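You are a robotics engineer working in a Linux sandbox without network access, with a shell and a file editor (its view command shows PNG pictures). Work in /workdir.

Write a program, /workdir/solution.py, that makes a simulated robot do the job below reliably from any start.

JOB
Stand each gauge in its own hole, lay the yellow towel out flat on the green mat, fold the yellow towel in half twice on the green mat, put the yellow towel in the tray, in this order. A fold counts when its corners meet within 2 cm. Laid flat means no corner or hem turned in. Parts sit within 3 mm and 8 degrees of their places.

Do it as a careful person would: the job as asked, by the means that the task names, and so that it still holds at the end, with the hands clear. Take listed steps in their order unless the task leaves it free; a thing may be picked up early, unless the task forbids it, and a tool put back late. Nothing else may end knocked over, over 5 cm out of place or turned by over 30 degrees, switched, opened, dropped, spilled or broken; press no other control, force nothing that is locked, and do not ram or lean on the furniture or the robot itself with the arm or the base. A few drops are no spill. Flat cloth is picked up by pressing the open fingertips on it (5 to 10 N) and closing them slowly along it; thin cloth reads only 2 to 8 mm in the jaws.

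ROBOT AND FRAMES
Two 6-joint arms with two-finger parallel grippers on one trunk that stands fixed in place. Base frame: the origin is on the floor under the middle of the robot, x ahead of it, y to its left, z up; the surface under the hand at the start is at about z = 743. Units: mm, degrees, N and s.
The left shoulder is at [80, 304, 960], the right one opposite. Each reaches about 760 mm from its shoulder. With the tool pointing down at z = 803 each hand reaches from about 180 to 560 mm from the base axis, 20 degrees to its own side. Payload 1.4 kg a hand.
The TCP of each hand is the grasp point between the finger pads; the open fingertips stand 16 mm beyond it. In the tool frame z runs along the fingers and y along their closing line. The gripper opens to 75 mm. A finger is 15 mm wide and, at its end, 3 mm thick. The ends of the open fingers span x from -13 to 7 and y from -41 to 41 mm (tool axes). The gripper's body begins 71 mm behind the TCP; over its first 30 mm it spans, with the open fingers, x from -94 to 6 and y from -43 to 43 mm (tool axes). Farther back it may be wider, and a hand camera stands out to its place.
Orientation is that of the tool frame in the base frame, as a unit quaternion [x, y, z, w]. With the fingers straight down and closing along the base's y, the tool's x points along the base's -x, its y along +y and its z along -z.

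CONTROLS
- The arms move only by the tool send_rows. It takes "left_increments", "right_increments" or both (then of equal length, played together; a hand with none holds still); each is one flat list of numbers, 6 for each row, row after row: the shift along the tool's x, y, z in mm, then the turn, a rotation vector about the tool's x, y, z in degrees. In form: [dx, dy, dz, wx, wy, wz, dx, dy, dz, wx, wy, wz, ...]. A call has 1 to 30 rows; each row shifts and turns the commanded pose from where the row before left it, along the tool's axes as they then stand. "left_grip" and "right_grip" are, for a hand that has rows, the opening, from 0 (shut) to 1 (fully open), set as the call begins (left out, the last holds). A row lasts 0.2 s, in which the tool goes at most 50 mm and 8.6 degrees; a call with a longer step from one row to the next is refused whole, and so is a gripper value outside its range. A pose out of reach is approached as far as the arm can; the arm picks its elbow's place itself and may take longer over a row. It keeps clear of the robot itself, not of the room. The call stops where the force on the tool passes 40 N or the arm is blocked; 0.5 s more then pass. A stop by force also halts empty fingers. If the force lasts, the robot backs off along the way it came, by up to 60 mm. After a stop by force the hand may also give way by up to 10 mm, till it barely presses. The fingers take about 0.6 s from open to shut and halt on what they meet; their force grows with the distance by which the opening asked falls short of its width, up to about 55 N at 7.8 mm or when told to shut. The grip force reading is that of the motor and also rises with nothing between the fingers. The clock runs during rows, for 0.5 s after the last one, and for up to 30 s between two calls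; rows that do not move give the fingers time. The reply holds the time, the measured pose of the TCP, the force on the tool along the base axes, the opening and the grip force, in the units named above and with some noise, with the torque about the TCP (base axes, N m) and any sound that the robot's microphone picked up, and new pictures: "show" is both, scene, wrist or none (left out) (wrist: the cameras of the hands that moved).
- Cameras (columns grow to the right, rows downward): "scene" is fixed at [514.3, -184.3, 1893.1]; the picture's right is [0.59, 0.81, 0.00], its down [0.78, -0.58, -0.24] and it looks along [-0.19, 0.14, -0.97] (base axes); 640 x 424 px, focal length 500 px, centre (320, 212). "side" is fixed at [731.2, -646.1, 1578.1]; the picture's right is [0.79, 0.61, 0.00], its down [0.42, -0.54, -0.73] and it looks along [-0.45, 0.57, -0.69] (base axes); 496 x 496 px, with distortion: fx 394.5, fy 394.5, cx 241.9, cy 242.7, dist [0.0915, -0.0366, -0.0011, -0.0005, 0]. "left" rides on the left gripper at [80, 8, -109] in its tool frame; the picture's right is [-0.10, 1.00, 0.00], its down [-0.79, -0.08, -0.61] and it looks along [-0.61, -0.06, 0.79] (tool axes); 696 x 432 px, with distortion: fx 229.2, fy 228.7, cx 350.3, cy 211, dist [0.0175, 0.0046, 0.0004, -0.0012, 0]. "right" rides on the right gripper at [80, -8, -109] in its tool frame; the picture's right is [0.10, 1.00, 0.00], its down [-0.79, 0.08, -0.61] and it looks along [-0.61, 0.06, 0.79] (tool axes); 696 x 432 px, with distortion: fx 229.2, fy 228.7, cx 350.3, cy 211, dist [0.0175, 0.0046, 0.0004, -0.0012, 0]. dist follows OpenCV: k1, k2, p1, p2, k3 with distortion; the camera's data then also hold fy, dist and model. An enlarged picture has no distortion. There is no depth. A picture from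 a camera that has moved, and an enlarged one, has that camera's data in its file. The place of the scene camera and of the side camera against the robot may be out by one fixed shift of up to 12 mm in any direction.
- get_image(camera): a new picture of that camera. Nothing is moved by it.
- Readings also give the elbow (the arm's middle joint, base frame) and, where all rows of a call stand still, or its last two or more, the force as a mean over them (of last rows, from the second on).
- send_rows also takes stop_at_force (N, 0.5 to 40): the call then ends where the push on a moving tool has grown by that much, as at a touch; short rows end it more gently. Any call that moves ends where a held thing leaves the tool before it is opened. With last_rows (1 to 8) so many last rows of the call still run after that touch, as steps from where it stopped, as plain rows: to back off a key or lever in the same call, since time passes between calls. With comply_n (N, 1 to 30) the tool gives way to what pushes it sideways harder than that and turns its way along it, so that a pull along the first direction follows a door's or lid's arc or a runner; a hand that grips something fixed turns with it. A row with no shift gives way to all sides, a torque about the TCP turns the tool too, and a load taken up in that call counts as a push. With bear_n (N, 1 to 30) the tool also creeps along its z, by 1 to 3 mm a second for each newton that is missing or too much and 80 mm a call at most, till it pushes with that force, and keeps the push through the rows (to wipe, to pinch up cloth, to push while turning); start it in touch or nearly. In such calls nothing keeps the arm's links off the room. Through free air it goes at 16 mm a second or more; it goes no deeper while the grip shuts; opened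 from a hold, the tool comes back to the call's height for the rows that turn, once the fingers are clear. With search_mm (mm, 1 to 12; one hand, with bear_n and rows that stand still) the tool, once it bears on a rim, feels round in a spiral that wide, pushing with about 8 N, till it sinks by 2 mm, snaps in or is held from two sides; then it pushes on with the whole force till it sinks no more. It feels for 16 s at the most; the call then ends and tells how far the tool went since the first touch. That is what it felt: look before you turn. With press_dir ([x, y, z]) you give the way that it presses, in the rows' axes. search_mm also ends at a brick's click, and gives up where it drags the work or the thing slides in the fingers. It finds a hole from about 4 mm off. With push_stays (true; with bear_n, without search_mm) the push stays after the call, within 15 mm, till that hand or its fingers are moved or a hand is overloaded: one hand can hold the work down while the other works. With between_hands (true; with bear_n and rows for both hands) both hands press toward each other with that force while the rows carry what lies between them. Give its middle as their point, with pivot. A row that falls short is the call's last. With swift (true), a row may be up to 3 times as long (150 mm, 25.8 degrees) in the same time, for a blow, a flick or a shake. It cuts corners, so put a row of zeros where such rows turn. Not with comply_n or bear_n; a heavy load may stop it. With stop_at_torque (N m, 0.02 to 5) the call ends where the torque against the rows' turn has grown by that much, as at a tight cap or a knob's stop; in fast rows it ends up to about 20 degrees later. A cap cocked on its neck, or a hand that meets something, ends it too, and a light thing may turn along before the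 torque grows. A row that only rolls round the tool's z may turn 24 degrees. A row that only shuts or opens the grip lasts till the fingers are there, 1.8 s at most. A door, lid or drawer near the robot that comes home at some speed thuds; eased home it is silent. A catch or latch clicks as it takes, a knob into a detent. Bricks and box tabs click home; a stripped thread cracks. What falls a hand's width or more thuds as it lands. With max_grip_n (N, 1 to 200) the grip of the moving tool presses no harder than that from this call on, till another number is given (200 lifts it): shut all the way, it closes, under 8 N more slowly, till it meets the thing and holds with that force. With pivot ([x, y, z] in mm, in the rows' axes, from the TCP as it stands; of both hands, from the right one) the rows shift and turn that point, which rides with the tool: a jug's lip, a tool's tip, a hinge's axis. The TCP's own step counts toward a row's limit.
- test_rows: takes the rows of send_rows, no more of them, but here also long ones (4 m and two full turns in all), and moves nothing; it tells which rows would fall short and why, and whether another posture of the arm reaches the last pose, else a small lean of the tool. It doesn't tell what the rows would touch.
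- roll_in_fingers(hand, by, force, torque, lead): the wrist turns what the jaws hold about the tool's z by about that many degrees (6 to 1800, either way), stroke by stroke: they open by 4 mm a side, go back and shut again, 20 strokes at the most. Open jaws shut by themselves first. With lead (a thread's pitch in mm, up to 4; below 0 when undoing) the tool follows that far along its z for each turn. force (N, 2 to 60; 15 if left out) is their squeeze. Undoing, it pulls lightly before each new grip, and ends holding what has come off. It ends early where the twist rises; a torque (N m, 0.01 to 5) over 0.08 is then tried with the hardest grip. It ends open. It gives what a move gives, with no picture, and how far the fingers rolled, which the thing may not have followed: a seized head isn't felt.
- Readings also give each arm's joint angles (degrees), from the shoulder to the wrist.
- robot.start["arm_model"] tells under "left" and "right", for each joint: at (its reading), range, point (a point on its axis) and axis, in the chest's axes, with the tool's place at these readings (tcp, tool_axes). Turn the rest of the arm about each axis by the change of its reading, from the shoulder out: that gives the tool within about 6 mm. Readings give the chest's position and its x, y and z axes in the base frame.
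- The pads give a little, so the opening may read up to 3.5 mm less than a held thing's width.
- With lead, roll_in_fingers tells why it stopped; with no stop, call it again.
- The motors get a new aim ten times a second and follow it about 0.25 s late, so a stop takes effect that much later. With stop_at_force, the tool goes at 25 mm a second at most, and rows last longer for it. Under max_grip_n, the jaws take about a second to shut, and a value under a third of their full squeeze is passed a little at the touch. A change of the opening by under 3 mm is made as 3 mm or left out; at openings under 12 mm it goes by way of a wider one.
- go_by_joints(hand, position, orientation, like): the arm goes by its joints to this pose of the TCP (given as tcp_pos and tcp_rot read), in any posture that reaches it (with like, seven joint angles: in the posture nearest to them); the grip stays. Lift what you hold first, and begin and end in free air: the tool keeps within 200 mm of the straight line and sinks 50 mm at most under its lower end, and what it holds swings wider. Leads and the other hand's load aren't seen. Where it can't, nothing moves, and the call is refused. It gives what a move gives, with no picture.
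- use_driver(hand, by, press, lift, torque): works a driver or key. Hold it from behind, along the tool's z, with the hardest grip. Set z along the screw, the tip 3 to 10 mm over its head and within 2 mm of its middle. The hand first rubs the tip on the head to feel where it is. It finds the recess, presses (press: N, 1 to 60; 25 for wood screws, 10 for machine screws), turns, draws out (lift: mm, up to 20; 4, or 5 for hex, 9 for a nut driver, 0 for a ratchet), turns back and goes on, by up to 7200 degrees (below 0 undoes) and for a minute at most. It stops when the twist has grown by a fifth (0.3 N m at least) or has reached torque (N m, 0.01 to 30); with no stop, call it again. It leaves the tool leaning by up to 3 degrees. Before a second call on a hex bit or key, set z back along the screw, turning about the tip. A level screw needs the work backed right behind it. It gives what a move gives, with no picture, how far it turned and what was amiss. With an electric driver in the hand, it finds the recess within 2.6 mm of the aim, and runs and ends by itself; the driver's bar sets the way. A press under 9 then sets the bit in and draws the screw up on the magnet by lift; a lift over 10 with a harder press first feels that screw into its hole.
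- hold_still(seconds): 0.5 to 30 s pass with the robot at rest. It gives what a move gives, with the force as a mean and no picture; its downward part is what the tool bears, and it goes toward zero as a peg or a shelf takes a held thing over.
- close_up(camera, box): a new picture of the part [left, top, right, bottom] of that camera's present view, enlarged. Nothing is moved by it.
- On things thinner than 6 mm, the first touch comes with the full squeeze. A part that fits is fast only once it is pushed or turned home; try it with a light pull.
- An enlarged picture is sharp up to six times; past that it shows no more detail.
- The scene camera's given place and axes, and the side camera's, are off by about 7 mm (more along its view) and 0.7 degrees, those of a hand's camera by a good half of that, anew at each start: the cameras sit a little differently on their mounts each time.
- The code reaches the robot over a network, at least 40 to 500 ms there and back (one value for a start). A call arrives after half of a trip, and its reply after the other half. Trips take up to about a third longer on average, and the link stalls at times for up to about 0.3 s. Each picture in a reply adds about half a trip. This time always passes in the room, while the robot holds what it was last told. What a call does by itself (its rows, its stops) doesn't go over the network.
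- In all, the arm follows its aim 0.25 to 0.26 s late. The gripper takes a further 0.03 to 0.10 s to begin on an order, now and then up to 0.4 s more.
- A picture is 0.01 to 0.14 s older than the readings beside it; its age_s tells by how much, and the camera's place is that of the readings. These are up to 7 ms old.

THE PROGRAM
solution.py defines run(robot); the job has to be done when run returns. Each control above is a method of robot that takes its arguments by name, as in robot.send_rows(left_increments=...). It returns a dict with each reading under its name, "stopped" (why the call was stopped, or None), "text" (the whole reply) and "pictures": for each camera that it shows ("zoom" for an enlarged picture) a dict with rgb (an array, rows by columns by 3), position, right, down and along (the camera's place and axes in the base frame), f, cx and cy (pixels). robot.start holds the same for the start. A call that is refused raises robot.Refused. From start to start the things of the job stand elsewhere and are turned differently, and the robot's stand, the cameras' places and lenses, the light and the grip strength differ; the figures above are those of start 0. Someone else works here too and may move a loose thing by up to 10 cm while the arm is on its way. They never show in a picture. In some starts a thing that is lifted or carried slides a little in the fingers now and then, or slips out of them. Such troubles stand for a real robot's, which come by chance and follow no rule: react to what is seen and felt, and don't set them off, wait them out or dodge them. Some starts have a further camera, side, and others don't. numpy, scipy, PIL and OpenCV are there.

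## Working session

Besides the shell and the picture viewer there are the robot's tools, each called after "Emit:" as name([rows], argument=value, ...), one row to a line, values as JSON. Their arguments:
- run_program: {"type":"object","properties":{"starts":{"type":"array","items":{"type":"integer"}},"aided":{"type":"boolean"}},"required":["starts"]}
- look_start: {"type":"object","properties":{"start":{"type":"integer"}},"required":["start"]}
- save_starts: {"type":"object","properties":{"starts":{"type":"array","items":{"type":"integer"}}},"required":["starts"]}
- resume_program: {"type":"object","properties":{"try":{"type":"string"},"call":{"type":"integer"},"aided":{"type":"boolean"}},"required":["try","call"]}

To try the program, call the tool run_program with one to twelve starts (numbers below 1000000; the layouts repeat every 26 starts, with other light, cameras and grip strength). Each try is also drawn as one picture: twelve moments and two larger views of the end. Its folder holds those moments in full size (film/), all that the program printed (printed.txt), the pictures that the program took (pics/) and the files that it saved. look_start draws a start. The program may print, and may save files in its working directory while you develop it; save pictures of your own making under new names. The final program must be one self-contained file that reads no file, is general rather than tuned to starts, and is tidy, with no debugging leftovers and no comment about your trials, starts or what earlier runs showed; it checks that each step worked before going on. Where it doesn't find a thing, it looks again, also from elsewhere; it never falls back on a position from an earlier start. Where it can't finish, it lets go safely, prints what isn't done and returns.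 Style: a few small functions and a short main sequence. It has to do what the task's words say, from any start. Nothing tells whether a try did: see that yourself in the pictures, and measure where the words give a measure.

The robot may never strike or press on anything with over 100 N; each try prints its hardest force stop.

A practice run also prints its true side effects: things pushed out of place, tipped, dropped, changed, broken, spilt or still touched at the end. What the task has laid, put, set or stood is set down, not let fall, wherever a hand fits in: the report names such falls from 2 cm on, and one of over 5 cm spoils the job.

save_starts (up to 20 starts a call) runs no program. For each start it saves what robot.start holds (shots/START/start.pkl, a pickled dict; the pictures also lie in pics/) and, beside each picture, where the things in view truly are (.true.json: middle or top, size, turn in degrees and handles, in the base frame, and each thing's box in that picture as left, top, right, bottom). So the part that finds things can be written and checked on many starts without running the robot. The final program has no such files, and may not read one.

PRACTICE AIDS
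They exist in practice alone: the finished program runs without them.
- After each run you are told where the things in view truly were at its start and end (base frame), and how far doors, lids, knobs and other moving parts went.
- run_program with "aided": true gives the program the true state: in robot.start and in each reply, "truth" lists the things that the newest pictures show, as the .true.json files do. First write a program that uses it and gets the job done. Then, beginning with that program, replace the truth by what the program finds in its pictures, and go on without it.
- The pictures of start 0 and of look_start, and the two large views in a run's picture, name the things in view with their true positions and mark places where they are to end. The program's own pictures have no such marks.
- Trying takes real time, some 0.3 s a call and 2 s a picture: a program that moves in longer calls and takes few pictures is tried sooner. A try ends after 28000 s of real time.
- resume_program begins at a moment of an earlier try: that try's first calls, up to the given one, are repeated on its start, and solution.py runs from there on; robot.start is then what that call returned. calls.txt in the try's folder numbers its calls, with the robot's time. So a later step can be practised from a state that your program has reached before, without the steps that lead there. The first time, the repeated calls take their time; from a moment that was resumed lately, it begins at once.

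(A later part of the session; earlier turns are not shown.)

```bash
cd /workdir && cat src/f_towel.py src/y4.py src/z5.py src/y0.py src/dev.py
```

```text
# ---------------------------------------------------------------- seeing the towel

LONG, SHORT, CLOTH_Z = 398.0, 266.0, MAT_Z + 1


def normal(v):
    return np.stack([-v[..., 1], v[..., 0]], -1)


def cross(a, b):
    return (normal(a) * b).sum(-1)


def angle_between(a, b):
    return np.degrees(np.arctan2(cross(a, b), (a * b).sum(-1)))


def fit_line(points):
    """A point of the line that best fits the points, its direction from the first to the last, and their scatter."""
    middle = points.mean(0)
    along = np.linalg.svd(points - middle, full_matrices=False)[2][0]
    return middle, along * np.sign(along @ (points[-1] - points[0]) + 1e-9), cross(along, points - middle).std()


def crossing(a, b):
    return a[0] + a[1] * cross(b[0] - a[0], b[1]) / (cross(a[1], b[1]) + 1e-9)


def towel_mask(rgb):
    colours = Colours(rgb)
    parts = blobs((colours.warmth > 0.1) & ~colours.red, 30)
    best = max(parts, key=lambda part: colours.yellow[part].sum(), default=None)
    return best if best is not None and colours.yellow[best].mean() > 0.3 else None


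class Corner:
    """A corner of the towel's outline, and how much it looks like one of the towel's own that lies flat."""

    def __init__(self, towel, index):
        self.index, rim = index, np.roll(towel.rim, -index, axis=0)
        lines = fit_line(rim[4:32]), fit_line(rim[-4:-32:-1])
        self.sides = [line[1] for line in lines]
        self.inward, self.angle = unit(sum(self.sides)), angle_between(*self.sides)
        self.blunt = dist(crossing(*lines), rim[np.arange(-6, 7)]).min()
        self.at = crossing(*lines) if self.blunt < 3 else rim[0]
        near = [self.at + a * self.sides[0] + b * self.sides[1] for a in range(5, 50, 3) for b in range(5, 55 - a, 3)]
        shade, slope = towel.shading(np.array(near))
        self.features = np.array([abs(self.angle - 90), self.blunt, max(line[2] for line in lines), shade.std(), slope.max()])
        self.worth = 4 - np.minimum(self.features * [0.1, 0.5, 1.5, 10, 25], 3).sum()


class Towel:
    """The towel's outline on the mat, anticlockwise in steps of a millimetre, with its shading and its corners."""

    def __init__(self, view, mask):
        self.view, rim = view, view.on_level(outline(mask), CLOTH_Z)[:, :2]
        rim = ndimage.gaussian_filter1d(rim, 1.5, axis=0, mode="wrap")
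        area = cross(rim, np.roll(rim, -1, axis=0)).sum() / 2
        rim = rim[::int(np.sign(area))]
        length = np.r_[0, np.cumsum(dist(rim[1:], rim[:-1]))]
        self.rim = np.c_[[np.interp(np.arange(length[-1]), length, part) for part in rim.T]].T
        self.open = abs(area) / (LONG * SHORT)
        self.middle = view.on_level(np.argwhere(mask).mean(0)[::-1], CLOTH_Z)[0, :2]
        scale = view.f / dist(view.eye, np.r_[self.middle, CLOTH_Z])
        self.shade = np.log(cv2.GaussianBlur(view.rgb[..., 0].astype(np.float32), (0, 0), 1.3 * scale) + 10)
        self.slope = np.hypot(*np.gradient(self.shade)) * scale
        bend = self.bend(14)
        peaks = np.flatnonzero((bend > 40) & (bend == ndimage.maximum_filter1d(bend, 31, mode="wrap")))
        self.corners = [Corner(self, index) for index in peaks]

    def bend(self, reach):
        return angle_between(self.rim - np.roll(self.rim, reach, axis=0), np.roll(self.rim, -reach, axis=0) - self.rim)

    def shading(self, points):
        pixels = self.view.pixels(np.c_[points, np.full(len(points), CLOTH_Z)])
        return sample(self.shade, pixels), sample(self.slope, pixels)

    def edge(self, a, b):
        """The length of the outline from one corner on to another, and its sharpest bend between them."""
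        length = (b.index - a.index) % len(self.rim)
        return length, np.abs(np.roll(self.bend(10), -a.index)[18:max(length - 18, 19)]).max()


def see_towel(rig):
    """Parks the arms and looks at the towel."""
    rig.swing({arm: parked(arm) for arm in rig.arms})
    for camera in list(rig.fixed) * 2:
        view = rig.look(camera, rectangle((MAT_HALF + 100, MAT_HALF + 260), MAT_Z) + np.r_[rig.mat[0], rig.mat[1] - 100, 0])
        mask = towel_mask(view.rgb)
        if mask is not None:
            view = rig.look(camera, view.on_level(outline(mask), CLOTH_Z))
            mask = towel_mask(view.rgb)
        if mask is not None:
            towel = Towel(view, mask)
            KEEP('towel', view); TRUE_TOWEL(towel)
            return towel
    raise Failed("the towel was not found")


# ---------------------------------------------------------------- holding the towel

TIP = np.array([3.0, 0.0, 16.0])


def tip(arm):
    return apply(arm.pose, TIP)


def tip_pose(p, yaw, tilt, roll=0.0):
    return tool(p, yaw, tilt) @ frame(R=rot(x=roll)) @ frame(-TIP)


def holding(arm, p, yaw, least=0):
    """The pose with the fingertips at p and the least tilt that the arm takes with ease."""
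    return max((tip_pose(p, yaw, tilt) for tilt in range(least, 95, 5)), key=lambda T: min(arm.margin(T), 7))


def limbs(arm, T):
    """Balls that cover the hand and the forearm at this pose."""
    q, wrist = arm.joints(T), apply(T, WRIST_IN_TOOL)
    elbow = arm.base + np.r_[(SHOULDER_OUT + UPPER_ARM * toward(q[1])[1]) * toward(q[0]), UPPER_ARM * toward(q[1])[0]]
    joint = apply(frame(wrist, rot(z=q[0]) @ rot(y=q[1] + q[2] + q[3] - 180)), WRIST_DROP * UP)
    forearm = [np.r_[joint + t * (elbow - joint), 78] for t in np.linspace(0, 1, 6)]
    return np.vstack([np.c_[apply(T, HAND[:, :3]), HAND[:, 3]], forearm])


def apart(poses):
    """The least gap between the two arms."""
    a, b = [limbs(arm, T) for arm, T in poses.items()]
    return (dist(a[:, None, :3], b[:, :3]) - a[:, None, 3] - b[:, 3]).min()


def pinch_poses(rig, arm, p, inward, turns=(0, 15, -15, 30, -30), roll=3.0):
    """Poses for a pinch at p that closes along the given way, the outer finger a little lower; each with its worth."""
    options = []
    for way in (1, -1):
        for turn in turns:
            poses = [tip_pose(np.r_[p, MAT_Z], heading(inward) + 90 * way + turn, tilt, roll * way) for tilt in range(0, 55, 5)]
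            worths = [min(arm.margin(T, shifted(T, 40 * UP)) - 2, clearance(T, rig.things) - 8, 6) - k / 2 for k, T in enumerate(poses)]
            options.append((max(worths) - abs(turn) / 12 - 2 * (way != arm.side), poses[int(np.argmax(worths))]))
    return [option for option in options if option[0] > -6]


def press(rig, poses, opening, force):
    """Sets the open fingertips on the mat, or on the cloth that lies there."""
    rig.swing({arm: above(arm, T, T[2, 3] + 85) for arm, T in poses.items()}, grips=dict.fromkeys(poses, opening))
    rig.move({arm: [shifted(T, 25 * UP)] for arm, T in poses.items()}, 100)
    rig.move({arm: [shifted(T, 8 * UP)] for arm, T in poses.items()}, 40)
    for arm in poses:
        arm.load = -force
    rig.move({arm: [shifted(T, -2 * UP)] for arm, T in poses.items()}, 20, pressing=True)


def pinch(rig, poses, opening):
    press(rig, poses, opening, 7.0)
    for a in poses: tipview(rig, a)
    rig.grip(dict.fromkeys(poses, 0), 6, max_grip_n=GRIP)
    for arm in poses:
        arm.load = 0.0
        OUT(' pinch', arm.name, arm.width, tip(arm) - apply(poses[arm], TIP), 'tilt', np.degrees(np.arccos(-poses[arm][2, 2])))
    if min(arm.width for arm in poses) < 1:
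        raise Failed("the fingers missed the towel")
    rig.move({arm: [above(arm, arm.pose, arm.at[2] + 45)] for arm in poses}, 80, rest=0)


def release(rig, arms):
    rig.grip(dict.fromkeys(arms, 40), 2)
    for arm in arms:
        arm.load = 0.0
    rig.move({arm: [above(arm, arm.pose, arm.at[2] + 70)] for arm in arms}, 120, rest=0)


# ---------------------------------------------------------------- laying the towel out

def pair_worth(towel, a, b):
    """How likely two corners are to be the ends of one edge, a long one being worth more."""
    span = dist(a.at, b.at)
    length, bend = min(towel.edge(a, b), towel.edge(b, a))
    plain = np.clip((45 - bend) / 20, 0, 1)
    long = 3 * np.exp(-((span - LONG + 15) / 30) ** 2) + 2 * plain * np.exp(-((length - LONG + 15) / 40) ** 2)
    short = 2.5 * plain * np.exp(-((length - SHORT + 10) / 35) ** 2)
    return min(a.worth, 2) + min(b.worth, 2) + max(long, short) - 3 * (span > LONG + 25)


def corner_poses(rig, arm, corner):
    return pinch_poses(rig, arm, corner.at + INSET * corner.inward, corner.inward)


def lifted(rig, span, way):
    """Where the hands hold the towel up for stretching: x, y, z, their distance, and how far they are turned in."""
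    return [400, np.clip(0, rig.mat[1] - 45, rig.mat[1] + 45), 1000, max(span - 10, 200), 40 if way > 0 else 10]


def passes(start, end):
    """Whether the arms keep clear of each other when they swing from these poses to those."""
    joints = {arm: (arm.joints(start[arm]), arm.joints(end[arm])) for arm in start}
    return all(apart({arm: arm.true_pose(a + t * (b - a), arm.errors) for arm, (a, b) in joints.items()}) > 20
               for t in np.linspace(0, 1, 8))


def plan_pair(rig, towel):
    """The best two corners to take: their worth, the hands' poses, and the way to trail the towel (1 is away)."""
    poses = {(arm, corner): corner_poses(rig, arm, corner) for arm in rig.arms for corner in towel.corners}
    options = []
    for a, b in permutations(towel.corners, 2):
        worth, span = pair_worth(towel, a, b), dist(a.at, b.at) - 50
        way = -1 if span > 270 and cross(b.at - a.at, towel.middle - a.at) > 0 else 1
        options += [(worth + min(first, second) / 4 + (first + second) / 16, {rig.left: A, rig.right: B}, way, span)
                    for (first, A), (second, B) in product(poses[rig.left, a], poses[rig.right, b])]
    for worth, both, way, span in sorted(options, key=lambda option: -option[0]):
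        if worth < -3 or apart(both) > 20 and passes(both, both_at(rig, *lifted(rig, span, way))):
            return worth, both, way
    return -np.inf, None, 1


def both_at(rig, x, y, z, span, turn):
    return {arm: holding(arm, (x, y + arm.side * span / 2, z), -turn * arm.side, 25 * (turn > 0)) for arm in rig.arms}


def both_along(rig, points):
    poses = [both_at(rig, *point) for point in points]
    return {arm: [pose[arm] for pose in poses] for arm in rig.arms}


def stretch(rig, way):
    """Lifts the towel and draws the hands apart till it holds them back. Gives their distance then."""
    x, y, z, span, turn = lifted(rig, dist(tip(rig.left), tip(rig.right)), way)
    rig.swing(both_at(rig, x, y, z, span, turn), degrees=6, pressing=True)
    for span in np.arange(span + 20, 480, 25):
        rig.move(both_along(rig, [(x, y, z, span, turn)]), 80, pressing=True, rest=1)
        reached = dist(tip(rig.left), tip(rig.right))
        OUT('  stretch', span, reached, [a.width for a in rig.arms])
        if span - reached > 14:
            break
    return max(reached - 4, 195)


def lay_by_two(rig, way):
    """Stretches the towel between the hands and lays it down, trailing it over the mat."""
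    near, span = max(rig.mat[0] - MAT_HALF + 15, 285), stretch(rig, way)
    hang = np.interp(span, (230, 330, 370, 410), (LONG, SHORT, SHORT, 230)) - 27
    way = 1 if hang > 300 else way
    y = rig.mat[1] + np.clip(-rig.mat[1], *np.multiply((-1, 1), max(MAT_HALF - span / 2 - 45, 0)))
    start, end = (near - 25, min(near + hang, 625)) if way > 0 else (near + hang + 55, near + 27)
    OUT(' LAY', span, hang, way, y)
    rig.swing(both_at(rig, start, y, MAT_Z + hang + 35, span, 45 * (way > 0)), degrees=6, pressing=True)
    TRUE_HANG(rig)
    points = [(start + t * (end - start), y, MAT_Z + max((1 - 1.08 * t) * hang + 15, 14), span, 45 * way * max(way, t)) for t in np.linspace(0.1, 1, 10)]
    rig.move(both_along(rig, points), 130, pressing=True)
    OUT(' laid', [tip(a) for a in rig.arms])
    release(rig, rig.arms)


def drag_by_one(rig, towel):
    """Takes the best corner with one hand, or else the towel's middle, and trails the towel across the mat."""
    options = [(min(corner.worth, 2) + worth / 4, arm, T) for corner in towel.corners for arm in rig.arms
               for worth, T in corner_poses(rig, arm, corner)]
    options += [(worth / 4 - 5, arm, T) for arm in rig.arms for way in ((0, 1), (1, 0)) for worth, T in pinch_poses(rig, arm, towel.middle, way)]
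    if not options:
        raise Failed("the towel is out of reach")
    _, arm, T = max(options, key=lambda option: option[0])
    pinch(rig, {arm: T}, OPENING)
    x, y = max(rig.mat[0] - MAT_HALF + 130, 380), np.clip(0, rig.mat[1] - 45, rig.mat[1] + 45)
    route = [(x, y - arm.side * (190 - 390 * t), 1180 - min(t * 450, 420)) for t in np.linspace(0, 1, 10)]
    route = [holding(arm, p, arm.bearing(p)) for p in route]
    rig.swing({arm: route[0]}, degrees=6)
    rig.move({arm: route[1:]}, 150)
    release(rig, [arm])


def lay_out(rig):
    for _ in range(LAYS):
        towel = see_towel(rig)
        try:
            worth, poses, way = plan_pair(rig, towel)
            OUT('PAIR', worth, poses and [TRUE_CORNER(T) for T in poses.values()], way)
            if worth > 0:
                pinch(rig, poses, OPENING)
                lay_by_two(rig, way)
            else:
                drag_by_one(rig, towel)
        except Failed as trouble:
            OUT('TROUBLE', str(trouble)[:80])
            release(rig, rig.arms)
    see_towel(rig)


def TC():
    t = NOW['truth'].get('yellow towel'); return None if t is None else np.array(t['own_corners'])
def TRUE_TOWEL(towel):
    C = TC()
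    if C is None: return OUT('TOWEL', towel.open)
    OUT('TOWEL', towel.open, NOW['truth']['yellow towel']['lies_open'], C.astype(int).tolist(), [int(dist(C[i], C[(i + 1) % 4])) for i in range(4)])
def TRUE_CORNER(T):
    C = TC()
    if C is None: return ''
    d = dist(C[:, :2], apply(T, TIP)[:2]); return 'c%d:%.0f' % (d.argmin(), d.min())
def TRUE_HANG(rig):
    KEEP('hang', rig.look('scene'))
    if TC() is not None: OUT(' hang', TC().astype(int).tolist())
def tipview(rig, arm, tag='tip', r=45):
    KEEP(tag, '%.1f' % arm.width, rig.look(arm.name, apply(arm.pose, np.array([[0, -r, 16], [0, r, 16], [0, 0, -25]]))))


LAYS = 3
def main(robot):
    global GRIP, OPENING, INSET
    GRIP, OPENING, INSET = ((45, 44, 16), (12, 44, 16))[START() % 2]
    rig = RIG(robot); rig.things = [BEAM]
    lay_out(rig)


NAMES = dict(zip('sixteen twenty twenty-four twenty-eight thirty-two thirty-six forty'.split(), range(16, 41, 4)))
def tg(size): return ([t for n, t in NOW['truth'].items() if 'gauge' in n and NAMES[n.split()[0]] == size] + [None])[0]
def truth_block():
    b = NOW['truth']['oak block']
    return flat(*b['centre'][:2], b['yaw'], 770)
def OUT(*a):
    print('[%s]' % NOW.get('t'), *[round(float(x), 2) if isinstance(x, (float, np.floating)) else x for x in a], file=open('out.txt', 'a'))
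def tfoot(s):
    t = tg(s); return np.r_[t['centre'][:2], t['centre'][2] - 31]
def TRUE_BLOCK(B):
    if 'oak block' not in NOW['truth']: return ''
    T = truth_block(); return 'err %s %.1f' % (B[:3, 3] - T[:3, 3], wrap(heading(B[:, 0]) - heading(T[:, 0])))
def TRUE_GAUGE(size, G):
    if not tg(size): return ''
    return 'err %s tilt %s' % (apply(G, 31 * UP) - tg(size)['centre'], tg(size)['tilt'])
def TRUE_BOTH(size, B, G, arm):
    ax = rot(z=90 - heading(arm.pose[:, 1])); s = 'foot %s lean %s' % (ax @ (G[:3, 3] - apply(B, np.r_[HOLES[size], 0])), np.degrees(ax @ G[:3, 2])[:2])
    if not tg(size): return s
    tr = np.array(tg(size)['centre']) - apply(truth_block(), np.r_[HOLES[size], 0]) - G[:3, 2] * 31
    return s + ' true %s tilt %s' % (ax @ tr, tg(size)['tilt'])
def TRUE_DEPTH(size):
    return 801 - tg(size)['centre'][2] if tg(size) else ''
BACK = 3; ROUNDS = 7


import pickle, time
np.set_printoptions(precision=1, suppress=True, linewidth=200)
LOG = []
NOW = {}
def DEBUG(*a):
    print('[%s]' % NOW.get('t'), *[round(float(x), 2) if isinstance(x, (float, np.floating)) else x for x in a], flush=True)
class Spy:
    def __init__(s, robot):
        s.r = robot; s.start = robot.start; s.Refused = robot.Refused; s.n = 0; s.t0 = time.time()
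        NOW['truth'] = {t['name']: t for t in robot.start.get('truth') or []}
    def __getattr__(s, name):
        def f(**k):
            r = getattr(s.r, name)(**k); s.n += 1
            if 'time' in r: NOW['reply'] = r
            NOW['t'] = '%d %.0fs' % (s.n, NOW.get('reply', {}).get('time', 0))
            NOW['truth'].update({t['name']: t for t in r.get('truth') or []})
            if r.get('stopped'): DEBUG('STOPPED', r['stopped'])
            for key in r:
                if 'sound' in key or 'heard' in key: DEBUG('NOTE', key, r[key])
            return r
        return f
def KEEP(tag, *things):
    LOG.append((tag, NOW.get('t'), things, dict(NOW.get('truth', {}))))
def DUMP():
    def plain(o):
        if isinstance(o, View):
            d = dict(o.__dict__); d['rgb'] = cv2.imencode('.jpg', o.rgb, [cv2.IMWRITE_JPEG_QUALITY, 97, cv2.IMWRITE_JPEG_SAMPLING_FACTOR, cv2.IMWRITE_JPEG_SAMPLING_FACTOR_444])[1]; d['_view'] = 1; return d
        if isinstance(o, (tuple, list)): return [plain(x) for x in o]
        return o
    pickle.dump(plain(LOG), open('log.pkl', 'wb')); pickle.dump(MOVES, open('moves.pkl', 'wb'))
def LOAD(run):
    def back(o):
        if isinstance(o, dict) and '_view' in o:
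            v = View.__new__(View); v.__dict__.update(o); v.rgb = cv2.imdecode(o['rgb'], 1); return v
        if isinstance(o, list): return [back(x) for x in o]
        return o
    return back(pickle.load(open(run + '/log.pkl', 'rb')))
def run(robot):
    spy = Spy(robot)
    try: main(spy)
    except Exception as e:
        import traceback; print('CRASH', repr(e)[:150], [(f.name, f.lineno) for f in traceback.extract_tb(e.__traceback__)][-3:])
    finally:
        DUMP(); print('real', round(time.time() - spy.t0), 'cpu', round(time.process_time()))
def START():
    import os, re
    return int(re.search(r'start(\d+)', os.getcwd()).group(1))
def RIG(robot):
    """a calibrated rig, from the saved state when resuming"""
    import os
    f = '/workdir/state/%d.pkl' % START()
    if robot.start['time'] > 0.5 and os.path.exists(f):
        rig = pickle.load(open(f, 'rb'))
        R = Rig.__new__(Rig); R.robot = robot
        def view(d): v = View.__new__(View); v.__dict__.update(d); return v
        def arm(d): a = Arm.__new__(Arm); a.__dict__.update(d); a.read(robot.start); a.command = d['command'] if np.abs(d['q'] - a.q).max() < 0.3 else a.q; return a
        R.__dict__.update(rig['rest']); R.plain = {k: view(d) for k, d in rig['plain'].items()}
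        R.left, R.right = R.arms = [arm(d) for d in rig['arms']]
        return R
    if robot.start['time'] > 0.5:
        now = robot.start; robot.start = pickle.load(open('/workdir/shots/%d/start.pkl' % START(), 'rb'))
        R = Rig(robot); [a.read(now) for a in R.arms]
    else: R = Rig(robot)
    calibrate(R); SAVE(R)
    return R
def SAVE(R):
    rest = {k: v for k, v in R.__dict__.items() if k not in ('robot', 'left', 'right', 'arms', 'plain')}
    pickle.dump(dict(rest=rest, plain={k: v.__dict__ for k, v in R.plain.items()}, arms=[a.__dict__ for a in R.arms]), open('/workdir/state/%d.pkl' % START(), 'wb'))
MOVES = []
def DEBUG_MOVE(arm, path, rest, pressing):
    if rest and not pressing: MOVES.append((arm.name, np.array(path), arm.q, arm.usual.copy(), (arm.forward(arm.q) - arm.forward(path[-1]))[:3, 3], arm.command, arm.run.copy()))
```

```bash
cd /workdir && cat src/b_calib.py src/c_plan.py src/d_see.py
```

```text
# ---------------------------------------------------------------- calibration

FINGERTIPS = np.array([[5.0, 39.8, 15.3], [5.0, -39.8, 15.3]])
USUAL_ERRORS = np.array([0.5, 0.5, 0.5, 2.5, 2, 2, 15, 15, 15, 3, 3, 4, 0.25, 0.25, 0.25])
STATIONS = ((400, 210, 960, -35, 15), (520, 160, 910, -35, 35), (440, 240, 930, -95, 5), (340, 170, 950, -75, 0),
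            (300, 230, 980, 10, 0))


def mat_border(view):
    """Rays to the points where the mat's green meets the bare table."""
    c = Colours(view.rgb)
    parts = blobs(c.green, 400)
    if not parts:
        return np.zeros((0, 3))
    green = np.any(parts, axis=0)
    smooth = cv2.GaussianBlur(green.astype(np.float32), (0, 0), 2.5)
    points = np.argwhere(green & ~ndimage.binary_erosion(green))[::3, ::-1].astype(float)
    normals = -unit(np.stack([sample(g, points) for g in np.gradient(smooth)[::-1]], -1))
    points, _ = find_edges(c.greenness, points, normals, 2)
    beyond = points + 5 * normals
    bare = (sample(c.light, beyond) > 0.9 * sample(c.light, points - 5 * normals)) & (sample(c.warmth, beyond) < 0.04)
    return view.rays(points[bare & view.shows(beyond, 3)])


def border_errors(rays, camera, mat):
    """By what angle, in thousandths, each ray passes the edge of the mat nearest to it."""
    T = inv(flat(*mat)) @ camera
    eye, rays = T[:3, 3], rays @ T[:3, :3].T
    hits = eye + rays * ((MAT_Z - eye[2]) / np.minimum(rays[:, 2], -1e-3))[:, None]
    out = np.eye(3)[np.abs(hits[:, :2]).argmax(1)] * np.sign(hits)
    edge = out * MAT_HALF + np.where(out @ eye > MAT_HALF, TABLE_Z, MAT_Z)[:, None] * UP
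    return 1000 * (unit(np.cross(edge - eye, np.cross(UP, out))) * rays).sum(1)


def robust_fit(errors, x, scales):
    for scale in scales:
        x = least_squares(errors, x, loss="cauchy", f_scale=scale, max_nfev=15).x
    return x


def rough_mat(view):
    parts = blobs(Colours(view.rgb).green, 300)
    if not parts:
        raise Failed("the green mat is not in view")
    points = np.vstack([view.on_level(outline(part), MAT_Z)[:, :2] for part in parts])
    points = points[dist(points, np.median(points, axis=0)) < 3 * MAT_HALF]
    (x, y), _, angle = cv2.minAreaRect(points.astype(np.float32))
    return np.array([x, y, (angle + 45) % 90 - 45])


def cameras_over_mat(views, mat):
    """From the mat's edges, for each view of one camera: its pose in the mat's frame, and the weights of its parts."""
    def errors_of(view):
        rays = mat_border(view)
        return lambda x: np.r_[border_errors(rays, view.read @ twist(x), mat), x[:3] / 30, x[3:] / 6]

    fits = [errors_of(view) for view in views]
    usual = np.median([robust_fit(errors, np.zeros(6), (100, 30)) for errors in fits], axis=0)
    for view, errors in zip(views, fits):
        fit = least_squares(errors, robust_fit(errors, usual, (25, 8)), loss="cauchy", f_scale=1.5)
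        spread = 2 * np.linalg.inv(fit.jac.T @ fit.jac) + np.diag([1, 1, 1, 0.04, 0.04, 0.04])
        sound = len(fit.fun) > 60 and np.mean(np.abs(fit.fun) < 3) > 0.8 and dist(fit.x[:3], usual[:3]) < 25
        yield inv(flat(*mat)) @ view.read @ twist(fit.x), np.linalg.cholesky(np.linalg.inv(spread)).T * sound


def fingertip_pixels(views, mount):
    """The ends of the open fingers: they alone stay dark in all the pictures of a hand's camera."""
    light = np.max([Colours(view.rgb, 0.5).light for view in views], axis=0)
    tips = []
    for u, v in views[0].pixels(FINGERTIPS, mount).astype(int):
        patch = cv2.resize(light[v - 24:v + 30, u - 22:u + 22], None, fx=4, fy=4, interpolation=cv2.INTER_CUBIC)
        dark = patch < (np.percentile(patch, 5) + np.percentile(patch[:100], 12)) / 2
        points = np.argwhere(blobs(dark, 1)[0])[:, ::-1]
        top = points[:, 1].min()
        tips.append((np.array([points[points[:, 1] < top + 8, 0].mean(), top]) - 1.5) / 4 + [u - 22, v - 24])
    return np.array(tips)


def fit_arms(arms, views, mat):
    """The errors of both arms and the place of the mat that best explain what the hand cameras saw."""
    seen = {arm: [(view.q, *found) for view, found in zip(views[arm], cameras_over_mat(views[arm], mat))]
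            for arm in arms}
    tips = {arm: fingertip_pixels(views[arm], arm.mount) for arm in arms}

    def arm_errors(arm, x, mat):
        each = []
        for q, pose, weights in seen[arm]:
            off = inv(flat(*mat) @ pose) @ arm.true_camera(q, x)
            each.append(weights @ np.r_[off[:3, 3], rotvec(off[:3, :3])])
        fingers = views[arm][0].pixels(FINGERTIPS, arm.mount @ twist(x[9:])) - tips[arm]
        ahead = tool(np.r_[arm.base[:2] + [330, 0], 850])
        drift = arm.true_pose(arm.solve(ahead), x)[:3, 3] - ahead[:3, 3]
        return np.r_[np.concatenate(each), fingers.ravel() / 0.4, drift / 5, x / USUAL_ERRORS]

    def errors(x):
        return np.concatenate([arm_errors(arm, x[15 * k:15 * k + 15], x[30:]) for k, arm in enumerate(arms)])

    x = robust_fit(errors, np.r_[np.zeros(30), mat], (50, 10, 2))
    DEBUG('calib', x[30:], np.sqrt(np.mean(errors(x) ** 2)), *[sum(w.any() for _, _, w in seen[a]) for a in arms])
    if min(sum(weights.any() for _, _, weights in seen[arm]) for arm in arms) < 3:
        raise Failed("the hand cameras can't make out the edges of the mat")
    return x[:30].reshape(2, 15), x[30:]


def calibrate(rig):
    """Finds the mat, and from views of its edges how the arms and cameras truly stand."""
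    mat = rough_mat(rig.plain["scene"])
    views = {arm: [] for arm in rig.arms}
    for x, y, z, yaw, tilt in STATIONS:
        rig.swing({arm: tool((x, mat[1] + arm.side * y, z), arm.side * yaw, tilt) for arm in rig.arms},
                  rest=4, grips=dict.fromkeys(rig.arms, 75))
        for arm in rig.arms:
            views[arm].append(rig.look(arm.name))
    (rig.left.errors, rig.right.errors), rig.mat = fit_arms(rig.arms, views, mat)
    rig.swing({arm: parked(arm) for arm in rig.arms})
    for camera in rig.fixed:
        view = rig.look(camera)
        rays = mat_border(view)

        def errors(x):
            return np.r_[border_errors(rays, view.read @ twist(x), rig.mat), x[:3] / 8, x[3:] / 0.6]

        x = robust_fit(errors, np.zeros(6), (40, 10, 2))
        rig.fixed[camera] = view.read @ twist(x)
        if np.median(np.abs(errors(x))) > 0.5: DEBUG(camera, x, np.median(np.abs(errors(x))), len(rays))


def parked(arm):
    """A pose that leaves the table free to be seen."""
    return tool((170, arm.side * 540, 1000), arm.side * 65, 5)


# ---------------------------------------------------------------- the block and the gauges

HOLES = {40: (-48, 25), 36: (2, 25), 32: (50, 25), 28: (-58, -24), 24: (-17, -24), 20: (22, -24), 16: (59, -24)}
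BLOCK_HALF, BLOCK_TOP, HOLE_DEPTH = np.array([80.0, 53.0]), 770.0, 18.0
GAUGE_HEIGHT, STEEL_HEIGHT, HANDLE_RADIUS, GRIP_HEIGHT = 62.0, 23.0, 7.5, 52.0


def circle(radius, z, centre=(0, 0)):
    return np.c_[centre + radius * toward(np.arange(0, 360, 12)).T, np.full(30, z)]


def column(p, radius, low, high):
    return np.vstack([circle(radius, z, p[:2]) for z in (low, high)])


def rectangle(half, z):
    return np.c_[np.multiply(half, [(-1, -1), (-1, 1), (1, 1), (1, -1)]), np.full(4, z)]


def edge_points(loop, step):
    """Points along a closed loop, each with the loop's direction there."""
    edges = [(a, b, 1 + int(dist(a, b) / step)) for a, b in zip(loop, np.roll(loop, -1, axis=0))]
    return np.array([np.r_[a + (b - a) * (k + 0.5) / n, unit(b - a)] for a, b, n in edges for k in range(n)])


BLOCK = np.vstack([rectangle(BLOCK_HALF, 0), rectangle(BLOCK_HALF, TABLE_Z - BLOCK_TOP)])
HANDLE = np.vstack([circle(7.37, 28.1), circle(7.37, 61), circle(6.4, 61.9)])
NECK = column((0, 0), 4.9, STEEL_HEIGHT, 30)


def silhouette(view, T, points):
    """The corners of a convex body's outline in this view, in order."""
    return points[cv2.convexHull(view.pixels(apply(T, points)).astype(np.float32), returnPoints=False).ravel()]


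def covered(view, bodies):
    """The mask of where these convex bodies appear."""
    mask = np.zeros(view.rgb.shape[:2], np.uint8)
    for points in bodies:
        if (apply(inv(view.pose), points)[:, 2] > 5).all():
            cv2.fillConvexPoly(mask, np.int32(view.pixels(silhouette(view, frame(), points))), 1)
    return mask > 0


def finger_bodies(arm):
    corners = [(x, arm.width / 2 + y, z) for y in (-1, 5) for x, z in ((-14, 18), (9, 18))]
    corners += [(x, arm.width / 2 + y, -71) for y in (-1, 32) for x in (-60, 10)]
    return [apply(arm.pose, np.multiply(corners, (1, side, 1))) for side in (1, -1)]


def handle_body(G):
    return apply(G, column((0, 0), HANDLE_RADIUS + 2.5, STEEL_HEIGHT - 3, GAUGE_HEIGHT + 3))


def steel_body(G, size):
    return apply(G, column((0, 0), size / 2 + 2.5, 0 if G[2, 3] > BLOCK_TOP - 9 else 15, STEEL_HEIGHT + 2))


def block_edges(view, T):
    """The outline of the block, and the rims of its holes or of the gauges that stand in them."""
    edges = [edge_points(silhouette(view, T, BLOCK), 4)]
    for size, at in HOLES.items():
        handle = view.pixels(apply(T, column(at, 4, 16, 34)))
        filled = np.mean(sample(view.rgb[..., 0], handle) > 2.0 * sample(view.rgb[..., 1], handle)) > 0.7
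        edges.append(edge_points(circle(size / 2, 5, at) if filled else circle(size / 2 + 0.55, 0, at), 3))
    return np.vstack(edges)


def handle_edges(view, T):
    """The outline of a gauge's red handle and neck, as seen in this view."""
    loops = [silhouette(view, T, part) for part in (HANDLE, NECK)]
    edges = []
    for loop, other in zip(loops, loops[::-1]):
        own, other = edge_points(loop, 1.5), view.pixels(apply(T, other)).astype(np.float32)
        edges += [edge for edge, pixel in zip(own, view.pixels(apply(T, own[:, :3])))
                  if cv2.pointPolygonTest(other, tuple(pixel), False) < 0]
    return np.array(edges)


def fit_edges(view, field, T, edges_of, freedom, reaches, within, pivot=np.zeros(3)):
    """Moves a model till its edges lie where the field falls. Gives its pose and the share of edges within so many mm.

    The freedom is how far it may shift, how far it may turn about the pivot, and how far the edges may be blurred."""
    def pose(x):
        return T @ frame(pivot) @ twist(x) @ frame(-pivot)

    def gaps(x):
        return ((view.pixels(apply(pose(x), edges[good, :3])) - found[good]) * normals[good]).sum(1) / scale - x[6]

    def errors(x):
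        off = gaps(x) / max(0.15 * reach, 0.3 / scale)
        return np.r_[np.sign(off) * np.sqrt(np.log1p(off ** 2) / 2), x / freedom]

    x, scale = np.zeros(7), view.f / dist(view.eye, apply(T, pivot))
    for reach in reaches:
        edges = edges_of(view, pose(x))
        pixels = view.pixels(apply(pose(x), edges[:, :3]))
        normals = unit(view.pixels(apply(pose(x), edges[:, :3] + 0.1 * edges[:, 3:])) - pixels)[:, ::-1] * [1, -1]
        found, fall = find_edges(field, pixels, normals, max(reach * scale, 1.5))
        shown = view.shows(pixels, 3) & np.isfinite(fall)
        good = shown & (fall > 0.07)
        x = least_squares(errors, x, max_nfev=12, x_scale=freedom).x
    return pose(x), np.sum(np.abs(gaps(x)) < max(within, 0.6 / scale)) / max(shown.sum(), 0.25 * len(edges))


def oak_field(view, around, hiding=()):
    """About 1 on the block's top, less in its holes and beside it, and unknown behind what hides it."""
    r, g, b = cv2.GaussianBlur(view.rgb.astype(np.float32), (0, 0), 0.8).transpose(2, 0, 1)
    field = np.clip(np.minimum(r - b, 3 * (g - b)), 0, None) * (g - b < 0.25 * (r + g + b))
    colours = Colours(view.rgb)
    near = view.from_above(field * colours.oak, around, 130, BLOCK_TOP, 3)
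    hidden = covered(view, hiding) | ndimage.binary_dilation(ndimage.binary_fill_holes(colours.red), iterations=2)
    return np.where(hidden, np.nan, field / (np.percentile(near[near > 5], 75) if (near > 5).any() else 255))


def fit_block(view, T, hiding=()):
    field = oak_field(view, T[:2, 3], hiding)
    return fit_edges(view, field, T, block_edges, (5, 5, 1, 0.4, 0.4, 1, 0.05), (8, 5, 3, 1.5, 1), 1)


def search_block(view, around, reach, yaws, hiding=()):
    """Tries the pattern of the block's top at every place within reach, then fits the best."""
    field = oak_field(view, around, hiding)
    top = view.from_above(np.nan_to_num(np.clip(field, 0.45, 1.1) - 0.7).astype(np.float32), around, reach + 110, BLOCK_TOP, 2)
    grid = np.dstack(np.meshgrid(*[np.arange(-110, 110, 2)] * 2))
    pattern = (np.abs(grid) < BLOCK_HALF).all(-1).astype(np.float32)
    for size, at in HOLES.items():
        pattern[dist(grid, at) < size / 2] = -0.5
    pattern -= cv2.GaussianBlur(pattern, (0, 0), 3.5)
    options = []
    for yaw in yaws:
        turned = cv2.warpAffine(pattern, cv2.getRotationMatrix2D((55, 55), -float(yaw), 1), (110, 110))
        _, score, _, at = cv2.minMaxLoc(cv2.matchTemplate(top, turned, cv2.TM_CCORR))
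        options.append((score, *(around[:2] + np.multiply(at, 2) - reach), yaw))
    best = flat(*max(options)[1:], BLOCK_TOP)
    return fit_edges(view, field, best, block_edges, (5, 5, 0.4, 0.2, 0.2, 3, 0.05), (8, 5, 3, 1.5, 1), 1)


def red_field(view, hiding=()):
    r, g, b = cv2.GaussianBlur(view.rgb.astype(np.float32), (0, 0), 0.6).transpose(2, 0, 1)
    return np.where(covered(view, hiding), np.nan, np.clip((r - 1.35 * g) / (r + g + b + 30) / 0.2, 0, 1))


def fit_gauge(view, guesses, freedom, hiding=(), blur=0.03):
    """Fits the red handle, from the guess that suits the picture best."""
    def redness(T, points):
        return np.nan_to_num(sample(field, view.pixels(apply(T, points))), nan=0.4).mean()

    field = red_field(view, hiding)
    inside = np.vstack([circle(5, z)[::5] for z in (31, 40, 50, 59)])
    around = np.vstack([circle(5, 67)[::5], circle(14, 34)[::3], circle(14, 56)[::3], circle(3, 17)[::5]])
    T = max(guesses, key=lambda T: 2 * redness(T, inside) - redness(T, around))
    fits = [fit_edges(view, field, T @ frame(slid * UP), handle_edges, np.r_[freedom, 0.01, blur], (4, 2, 1, 0.7),
                      0.25, GRIP_HEIGHT * UP) for slid in (0, 5, -5)]
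    return max(fits, key=lambda fit: fit[1])


# The strokes of the digits: points on a grid that is 6 wide and 9 high.
DIGITS = {"0": "30 11 03 06 18 39 58 66 63 51 30", "1": "02 30 39 09 69", "2": "02 11 30 51 62 54 17 09 69",
          "3": "02 11 30 51 62 53 34 55 67 58 39 18 07", "4": "59 50 40 06 07 67",
          "6": "51 30 11 03 06 18 39 58 66 54 34 05", "8": "34 13 02 11 30 51 62 53 15 07 18 39 58 67 55 34"}


def label(size):
    """The number on a gauge's top, five pixels to the millimetre."""
    image = np.zeros((350, 480), np.float32)
    for left, digit in zip((74, 278), str(size)):
        points = np.array([[int(c) for c in point] for point in DIGITS[digit].split()])
        cv2.polylines(image, [np.int32(points * (21.5, 23) + (left, 72))], False, 1, 44)
    return cv2.GaussianBlur(cv2.resize(image, (48, 35), interpolation=cv2.INTER_AREA), (0, 0), 0.9)


def read_number(view, G):
    """How well each size matches the number on this gauge."""
    grid = np.dstack(np.meshgrid(np.arange(-7, 7, 0.2), np.arange(6, -6, -0.2), GAUGE_HEIGHT))
    green, labels = view.rgb[..., 1].astype(np.float32), [label(size) for size in HOLES]
    tops = [sample(green, view.pixels(apply(G @ flat(0, 0, yaw), grid))) for yaw in range(0, 360, 6)]
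    return np.array([max(cv2.matchTemplate(top, label, cv2.TM_CCOEFF_NORMED).max() for top in tops) for label in labels])
```

```bash
cd /workdir && for s in 0 1 2 3 4 7 9 10; do echo "== $s"; cut -c1-220 runs/032_start$s/out.txt; done; cat show.py lib.py
```

```text
== 0
[23 28s] TOWEL 0.28 0.29 [[322, -191, 744], [372, -224, 790], [435, -115, 744], [260, -10, 744]] [75, 134, 204, 191]
[23 28s] PAIR 6.32 ['c3:16', 'c2:9'] 1
[30 42s]  pinch left 1.7 [ 6.8 -8.   1. ] tilt 3.0
[30 42s]  pinch right 5.2 [0.9 1.5 2.2] tilt 3.0
[33 51s]   stretch 220 198.24 [1.7, 2.3]
[33 51s]  LAY 195 371.0 1 0.0
[35 53s]  hang [[287, 91, 777], [266, -157, 782], [256, -97, 1136], [257, 98, 1149]]
[37 62s]  laid [array([623.3,  96.6, 755.7]), array([624.5, -93. , 757.8])]
[42 71s] TOWEL 1.01 0.98 [[244, 109, 744], [253, -163, 744], [637, -115, 744], [626, 109, 744]] [272, 386, 224, 382]
[42 71s] PAIR 6.95 ['c0:14', 'c1:16'] 1
[49 84s]  pinch left 0.9 [ 5.1 -2.8 -0.1] tilt 3.0
[49 84s]  pinch right 1.7 [ 5.4  3.4 -0.4] tilt 3.0
[49 84s] TROUBLE the fingers missed the towel
[54 91s] TOWEL 1.0 0.96 [[253, 105, 744], [265, -156, 744], [637, -118, 744], [625, 111, 744]] [261, 373, 229, 372]
[54 91s] PAIR -7.45 ['c0:16', 'c2:14'] 1
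[60 105s]  pinch left 1.7 [ 5.  -6.  -0.3] tilt 3.0
[69 125s] TOWEL 0.39 0.4 [[363, 219, 752], [353, -3, 744], [493, -225, 753], [347, -78, 756]] [222, 262, 207, 297]
== 1
[23 30s] TOWEL 0.25 0.28 [[379, -191, 744], [462, -206, 772], [487, -156, 744], [315, -13, 744]] [88, 62, 223, 189]
[23 30s] PAIR -3.05 ['c3:16', 'c2:15'] 1
[29 48s]  pinch left 2.4 [ 3.1 -7.4 -0.5] tilt 3.0
[38 68s] TOWEL 0.36 0.36 [[335, -164, 765], [364, -160, 744], [384, -45, 766], [373, 206, 759]] [36, 118, 251, 371]
[38 68s] PAIR -1.87 ['c3:15', 'c1:11'] -1
[44 84s]  pinch right 2.7 [-8.2  7.7  0.7] tilt 3.0
[53 104s] TOWEL 0.33 0.33 [[340, -208, 744], [340, -145, 744], [427, 199, 744], [336, 22, 744]] [63, 354, 199, 230]
[53 104s] PAIR -4.02 ['c2:28', 'c1:26'] -1
[59 120s]  pinch right 2.9 [10.1  3.6 -0.3] tilt 3.0
[68 142s] TOWEL 0.36 0.36 [[384, -143, 744], [388, -225, 746], [376, 82, 744], [376, 194, 744]] [82, 307, 112, 337]
== 2
[23 27s] TOWEL 0.32 0.33 [[308, -246, 744], [375, -261, 777], [420, -151, 744], [208, -70, 744]] [76, 123, 226, 202]
[23 27s] PAIR -1.62 ['c3:16', 'c1:12'] 1
[27 40s] astray left [-56.8  36.5 112.1  16.2 -39.2 -70.1] [ 0.2 -2.1 -0.4  2.8 -0.  -0.2]
[31 44s]  pinch left 0.0 [-2.2  2.7 19.9] tilt 40.09
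[31 44s] TROUBLE the fingers missed the towel
[35 56s] astray left [66.4  3.8 95.1 74.7 -1.3  0.4] [-1.1  5.2 -5.1  3.  -2.1  0.3]
[37 56s] TOWEL 0.32 0.33 [[308, -246, 744], [375, -261, 777], [420, -151, 744], [208, -70, 744]] [76, 123, 226, 202]
[37 56s] PAIR -1.76 ['c3:15', 'c1:12'] 1
[42 69s] astray left [-56.8  36.5 112.1  16.1 -39.2 -70. ] [-0.  -3.6 -0.4  3.8 -0.   0.1]
[46 74s]  pinch left 0.0 [-3.4  3.4 26.2] tilt 40.09
[46 74s] TROUBLE the fingers missed the towel
[50 86s] astray left [66.4  3.8 95.1 74.7 -1.3  0.4] [ 0.5  2.7 -7.1  6.2 -1.5 -0.5]
[52 86s] TOWEL 0.32 0.33 [[308, -246, 744], [375, -261, 777], [420, -151, 744], [208, -70, 744]] [76, 123, 226, 202]
[52 86s] PAIR -1.56 ['c3:16', 'c1:12'] 1
[60 103s]  pinch left 0.0 [-1.6  0.1 14.2] tilt 40.09
[60 103s] TROUBLE the fingers missed the towel
[64 115s] astray left [66.4  3.8 95.1 74.7 -1.3  0.4] [-1.8  8.3 -3.2 -0.3 -3.4  0.2]
[66 115s] TOWEL 0.32 0.33 [[308, -246, 744], [375, -261, 777], [420, -151, 744], [208, -70, 744]] [76, 123, 226, 202]
== 3
[23 35s] TOWEL 0.29 0.29 [[383, -276, 744], [398, -371, 772], [406, -157, 744], [267, -136, 741]] [100, 215, 140, 181]
[23 35s] PAIR 0.67 ['c3:17', 'c1:17'] 1
[31 58s]  pinch left 1.9 [13.1 -0.2  3.5] tilt 5.83
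[31 58s]  pinch right 0.1 [ 5.  -7.4 -1.1] tilt 3.0
[31 58s] TROUBLE the fingers missed the towel
[37 69s] TOWEL 0.31 0.32 [[379, -278, 744], [434, -367, 757], [405, -158, 744], [289, -131, 741]] [105, 211, 119, 172]
[37 69s] PAIR -3.27 ['c3:74', 'c2:33'] 1
[43 89s]  pinch right 7.3 [-9.2  2.2  0.1] tilt 3.0
[51 110s] TOWEL 0.37 0.38 [[408, 170, 755], [337, -6, 744], [412, -200, 744], [493, -33, 744]] [190, 207, 185, 220]
[51 110s] PAIR -0.78 ['c3:14', 'c1:91'] 1
[57 127s]  pinch right 17.1 [ 4.5  1.1 -0.2] tilt 3.0
[58 130s] TROUBLE stopped in row 4 (right hand): the held thing left the tool; the commanded pose 
[64 138s] TOWEL 0.38 0.39 [[408, 170, 755], [337, -7, 744], [412, -200, 744], [493, -33, 744]] [191, 207, 185, 220]
== 4
[23 28s] TOWEL 0.32 0.31 [[364, -223, 744], [447, -329, 769], [454, -222, 744], [340, -50, 744]] [136, 110, 206, 174]
[23 28s] PAIR -0.55 ['c3:16', 'c0:67'] 1
[30 45s]  pinch left 1.9 [ 1.1 -3.7 -3.5] tilt 3.0
[38 64s] TOWEL 0.45 0.44 [[426, -157, 756], [365, -189, 744], [549, -17, 744], [422, 205, 749]] [69, 251, 255, 362]
[38 64s] PAIR -2.42 ['c0:33', 'c1:26'] 1
[44 77s]  pinch right 2.7 [ 3.1  8.6 -0.6] tilt 3.0
[52 96s] TOWEL 0.45 0.43 [[469, -123, 744], [440, -237, 744], [475, 112, 744], [397, 192, 754]] [117, 350, 112, 323]
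[52 96s] PAIR -4.92 ['c2:14', 'c1:24'] 1
[58 112s]  pinch left 3.0 [-7.7 -3.1 -4.1] tilt 3.0
[67 131s] TOWEL 0.44 0.43 [[438, 37, 744], [419, -145, 748], [439, 208, 744], [399, 198, 744]] [183, 353, 41, 165]
== 7
[23 31s] TOWEL 0.31 0.31 [[378, -144, 744], [473, -140, 744], [461, -54, 744], [324, 23, 744]] [95, 86, 157, 175]
[23 31s] PAIR 0.94 ['c3:7', 'c1:15'] 1
[31 52s]  pinch left 2.9 [ 3.5 -5.2 -0.7] tilt 3.0
[31 52s]  pinch right 3.4 [-7.7 -2.1 -0.1] tilt 3.0
[34 59s]   stretch 220 220.49 [2.8, 2.8]
[35 60s]   stretch 245 244.51 [2.8, 2.8]
[36 62s]   stretch 270 268.33 [2.8, 2.8]
[37 63s]   stretch 295 292.88 [2.8, 2.8]
[38 65s]   stretch 320 318.01 [2.8, 2.8]
[39 66s]   stretch 345 344.27 [2.8, 2.8]
[40 68s]   stretch 370 367.92 [2.8, 2.8]
[41 69s]   stretch 395 389.9 [2.8, 2.8]
[42 71s]   stretch 420 408.32 [2.8, 2.8]
[43 73s]   stretch 445 428.16 [2.8, 2.9]
[43 73s]  LAY 424.16 203.0 1 47.47
[45 75s]  hang [[240, -27, 800], [277, -169, 978], [311, 152, 814], [293, 249, 986]]
[46 81s]  laid [array([516.8, 253. , 758.8]), array([ 515.2, -155.9,  758.5])]
[51 90s] TOWEL 0.58 0.57 [[305, -28, 749], [535, -164, 744], [364, 154, 745], [517, 255, 744]] [267, 361, 183, 353]
[51 90s] PAIR 5.34 ['c2:16', 'c0:15'] 1
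[58 107s]  pinch left 2.1 [ 7.1 -2.7 -1.8] tilt 3.0
[58 107s]  pinch right 6.3 [5.4 1.4 0.3] tilt 3.0
[61 115s]   stretch 220 218.6 [2.0, 2.0]
[62 117s]   stretch 245 244.63 [2.0, 2.0]
[63 118s]   stretch 270 269.12 [2.0, 2.0]
[64 120s]   stretch 295 293.42 [2.0, 2.0]
[65 121s]   stretch 320 317.52 [2.0, 2.0]
[66 123s]   stretch 345 343.22 [2.0, 2.0]
[67 124s]   stretch 370 368.32 [2.0, 2.0]
[68 126s]   stretch 395 391.91 [2.0, 2.0]
[69 127s]   stretch 420 417.3 [2.0, 2.0]
[70 129s]   stretch 445 439.27 [2.0, 2.0]
[71 130s]   stretch 470 457.37 [2.1, 2.0]
[71 130s]  LAY 453.37 203.0 1 50.39
[73 132s]  hang [[275, -184, 992], [283, -39, 801], [286, 276, 997], [337, 118, 797]]
[74 138s]  laid [array([516. , 274.8, 758.1]), array([ 514.5, -171.9,  757.5])]
[79 147s] TOWEL 0.6 0.58 [[568, -181, 756], [354, -34, 764], [534, 246, 780], [362, 118, 744]] [259, 333, 217, 363]
[79 147s] PAIR -13.57 ['c2:21', 'c0:16'] 1
[85 165s]  pinch right 3.4 [-4.7  1.5  0.2] tilt 15.29
[94 184s] TOWEL 0.39 0.39 [[428, -216, 747], [476, -39, 744], [514, 197, 750], [454, 123, 750]] [183, 239, 95, 340]
== 9
[23 36s] TOWEL 0.24 0.25 [[337, -263, 744], [457, -216, 744], [428, -170, 744], [237, -149, 743]] [128, 54, 192, 151]
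[23 36s] PAIR -2.58 ['c3:18', 'c0:64'] 1
[29 57s]  pinch right 2.0 [-8.5 -0.8 -2.9] tilt 3.0
[37 78s] TOWEL 0.41 0.42 [[302, 13, 744], [387, -208, 762], [417, 162, 744], [365, 156, 744]] [237, 371, 52, 156]
[37 78s] PAIR -2.26 ['c3:84', 'c1:15'] -1
[43 96s]  pinch left 2.5 [10.2  1.1 -0.7] tilt 3.0
[52 120s] TOWEL 0.38 0.37 [[356, -159, 750], [326, -134, 745], [425, 96, 746], [405, 123, 745]] [39, 250, 33, 286]
[52 120s] PAIR 2.38 ['c3:20', 'c0:56'] 1
[57 136s] TROUBLE stopped in row 3 (right hand): the force on the tool passed its limit at 40 N (t
[65 150s] TOWEL 0.38 0.37 [[356, -158, 748], [327, -134, 745], [424, 96, 746], [405, 123, 744]] [37, 249, 33, 285]
== 10
[23 30s] TOWEL 0.33 0.31 [[334, -256, 744], [428, -248, 744], [442, -181, 744], [247, -82, 744]] [94, 68, 218, 194]
[23 30s] PAIR 4.81 ['c3:17', 'c2:10'] 1
[27 42s] TROUBLE stopped in row 3 (right hand): the force on the tool passed its limit at 40 N (t
[34 52s] TOWEL 0.35 0.33 [[334, -256, 744], [429, -250, 744], [459, -196, 744], [243, -78, 744]] [95, 61, 246, 199]
[34 52s] PAIR 3.51 ['c3:16', 'c2:17'] 1
[41 68s]  pinch left 1.7 [ 5.5 -5.8  2. ] tilt 3.0
[41 68s]  pinch right 2.2 [-7.2  0.7 -0.8] tilt 3.0
[44 77s]   stretch 224.1 217.46 [1.7, 2.2]
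[45 78s]   stretch 249.1 224.75 [1.7, 2.2]
[45 78s]  LAY 220.75 371.0 1 0.0
[47 81s]  hang [[255, 95, 770], [232, -168, 788], [262, -105, 1155], [243, 121, 1161]]
[49 90s]  laid [array([624.4, 109.1, 757.8]), array([ 630.2, -106.6,  758.8])]
[54 99s] TOWEL 1.0 0.97 [[256, 104, 744], [263, -170, 744], [649, -119, 744], [631, 130, 751]] [274, 389, 249, 375]
[54 99s] PAIR 3.13 ['c0:16', 'c1:17'] 1
[61 114s]  pinch left 1.8 [ 4.3 -4.9 -1. ] tilt 3.0
[61 114s]  pinch right 2.0 [4.4 7.2 0.7] tilt 3.0
[64 122s]   stretch 243.88 222.86 [1.7, 1.8]
[64 122s]  LAY 218.86 371.0 1 0.0
[66 124s]  hang [[255, 108, 1164], [254, -111, 1151], [259, -152, 832], [315, 82, 783]]
[68 134s]  laid [array([622.9, 106.8, 758.4]), array([ 624.5, -104.7,  756.4])]
[73 143s] TOWEL 0.62 0.62 [[624, 112, 773], [633, -96, 775], [369, -163, 750], [317, 95, 744]] [208, 273, 263, 308]
from lib import *
use('a_core.py','dev.py')
from mont import mont
out,cols,w,tags,sl=sys.argv[1],int(sys.argv[2]),int(sys.argv[3]),sys.argv[4].split(','),sys.argv[5]
ims=[];lab=[]
for run in sys.argv[6:]:
    L=[(tag,t,th) for tag,t,th,T in LOAD('runs/'+run) if tag in tags]
    for tag,t,th in eval('L['+sl+']'):
        ims.append([v for v in th if isinstance(v,View)][0].rgb[:,:,::-1]);lab.append('%s %s %s %s'%(run[9:],tag,t,th[0] if isinstance(th[0],(int,str)) else ''))
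cv2.imwrite(out,mont(ims,cols,w,lab))
import sys, glob, pickle, json
def use(*files):
    g = sys.modules['__main__'].__dict__
    for f in files: exec(compile(open('/workdir/src/' + f).read(), f, 'exec'), g)
```

```bash
cd /workdir && python3 show.py v/a.png 4 400 towel : 032_start0 032_start10 032_start7 032_start4 && python3 show.py v/b.png 4 400 towel : 032_start1 032_start2 032_start3 032_start9
```

```text
(no output)
```

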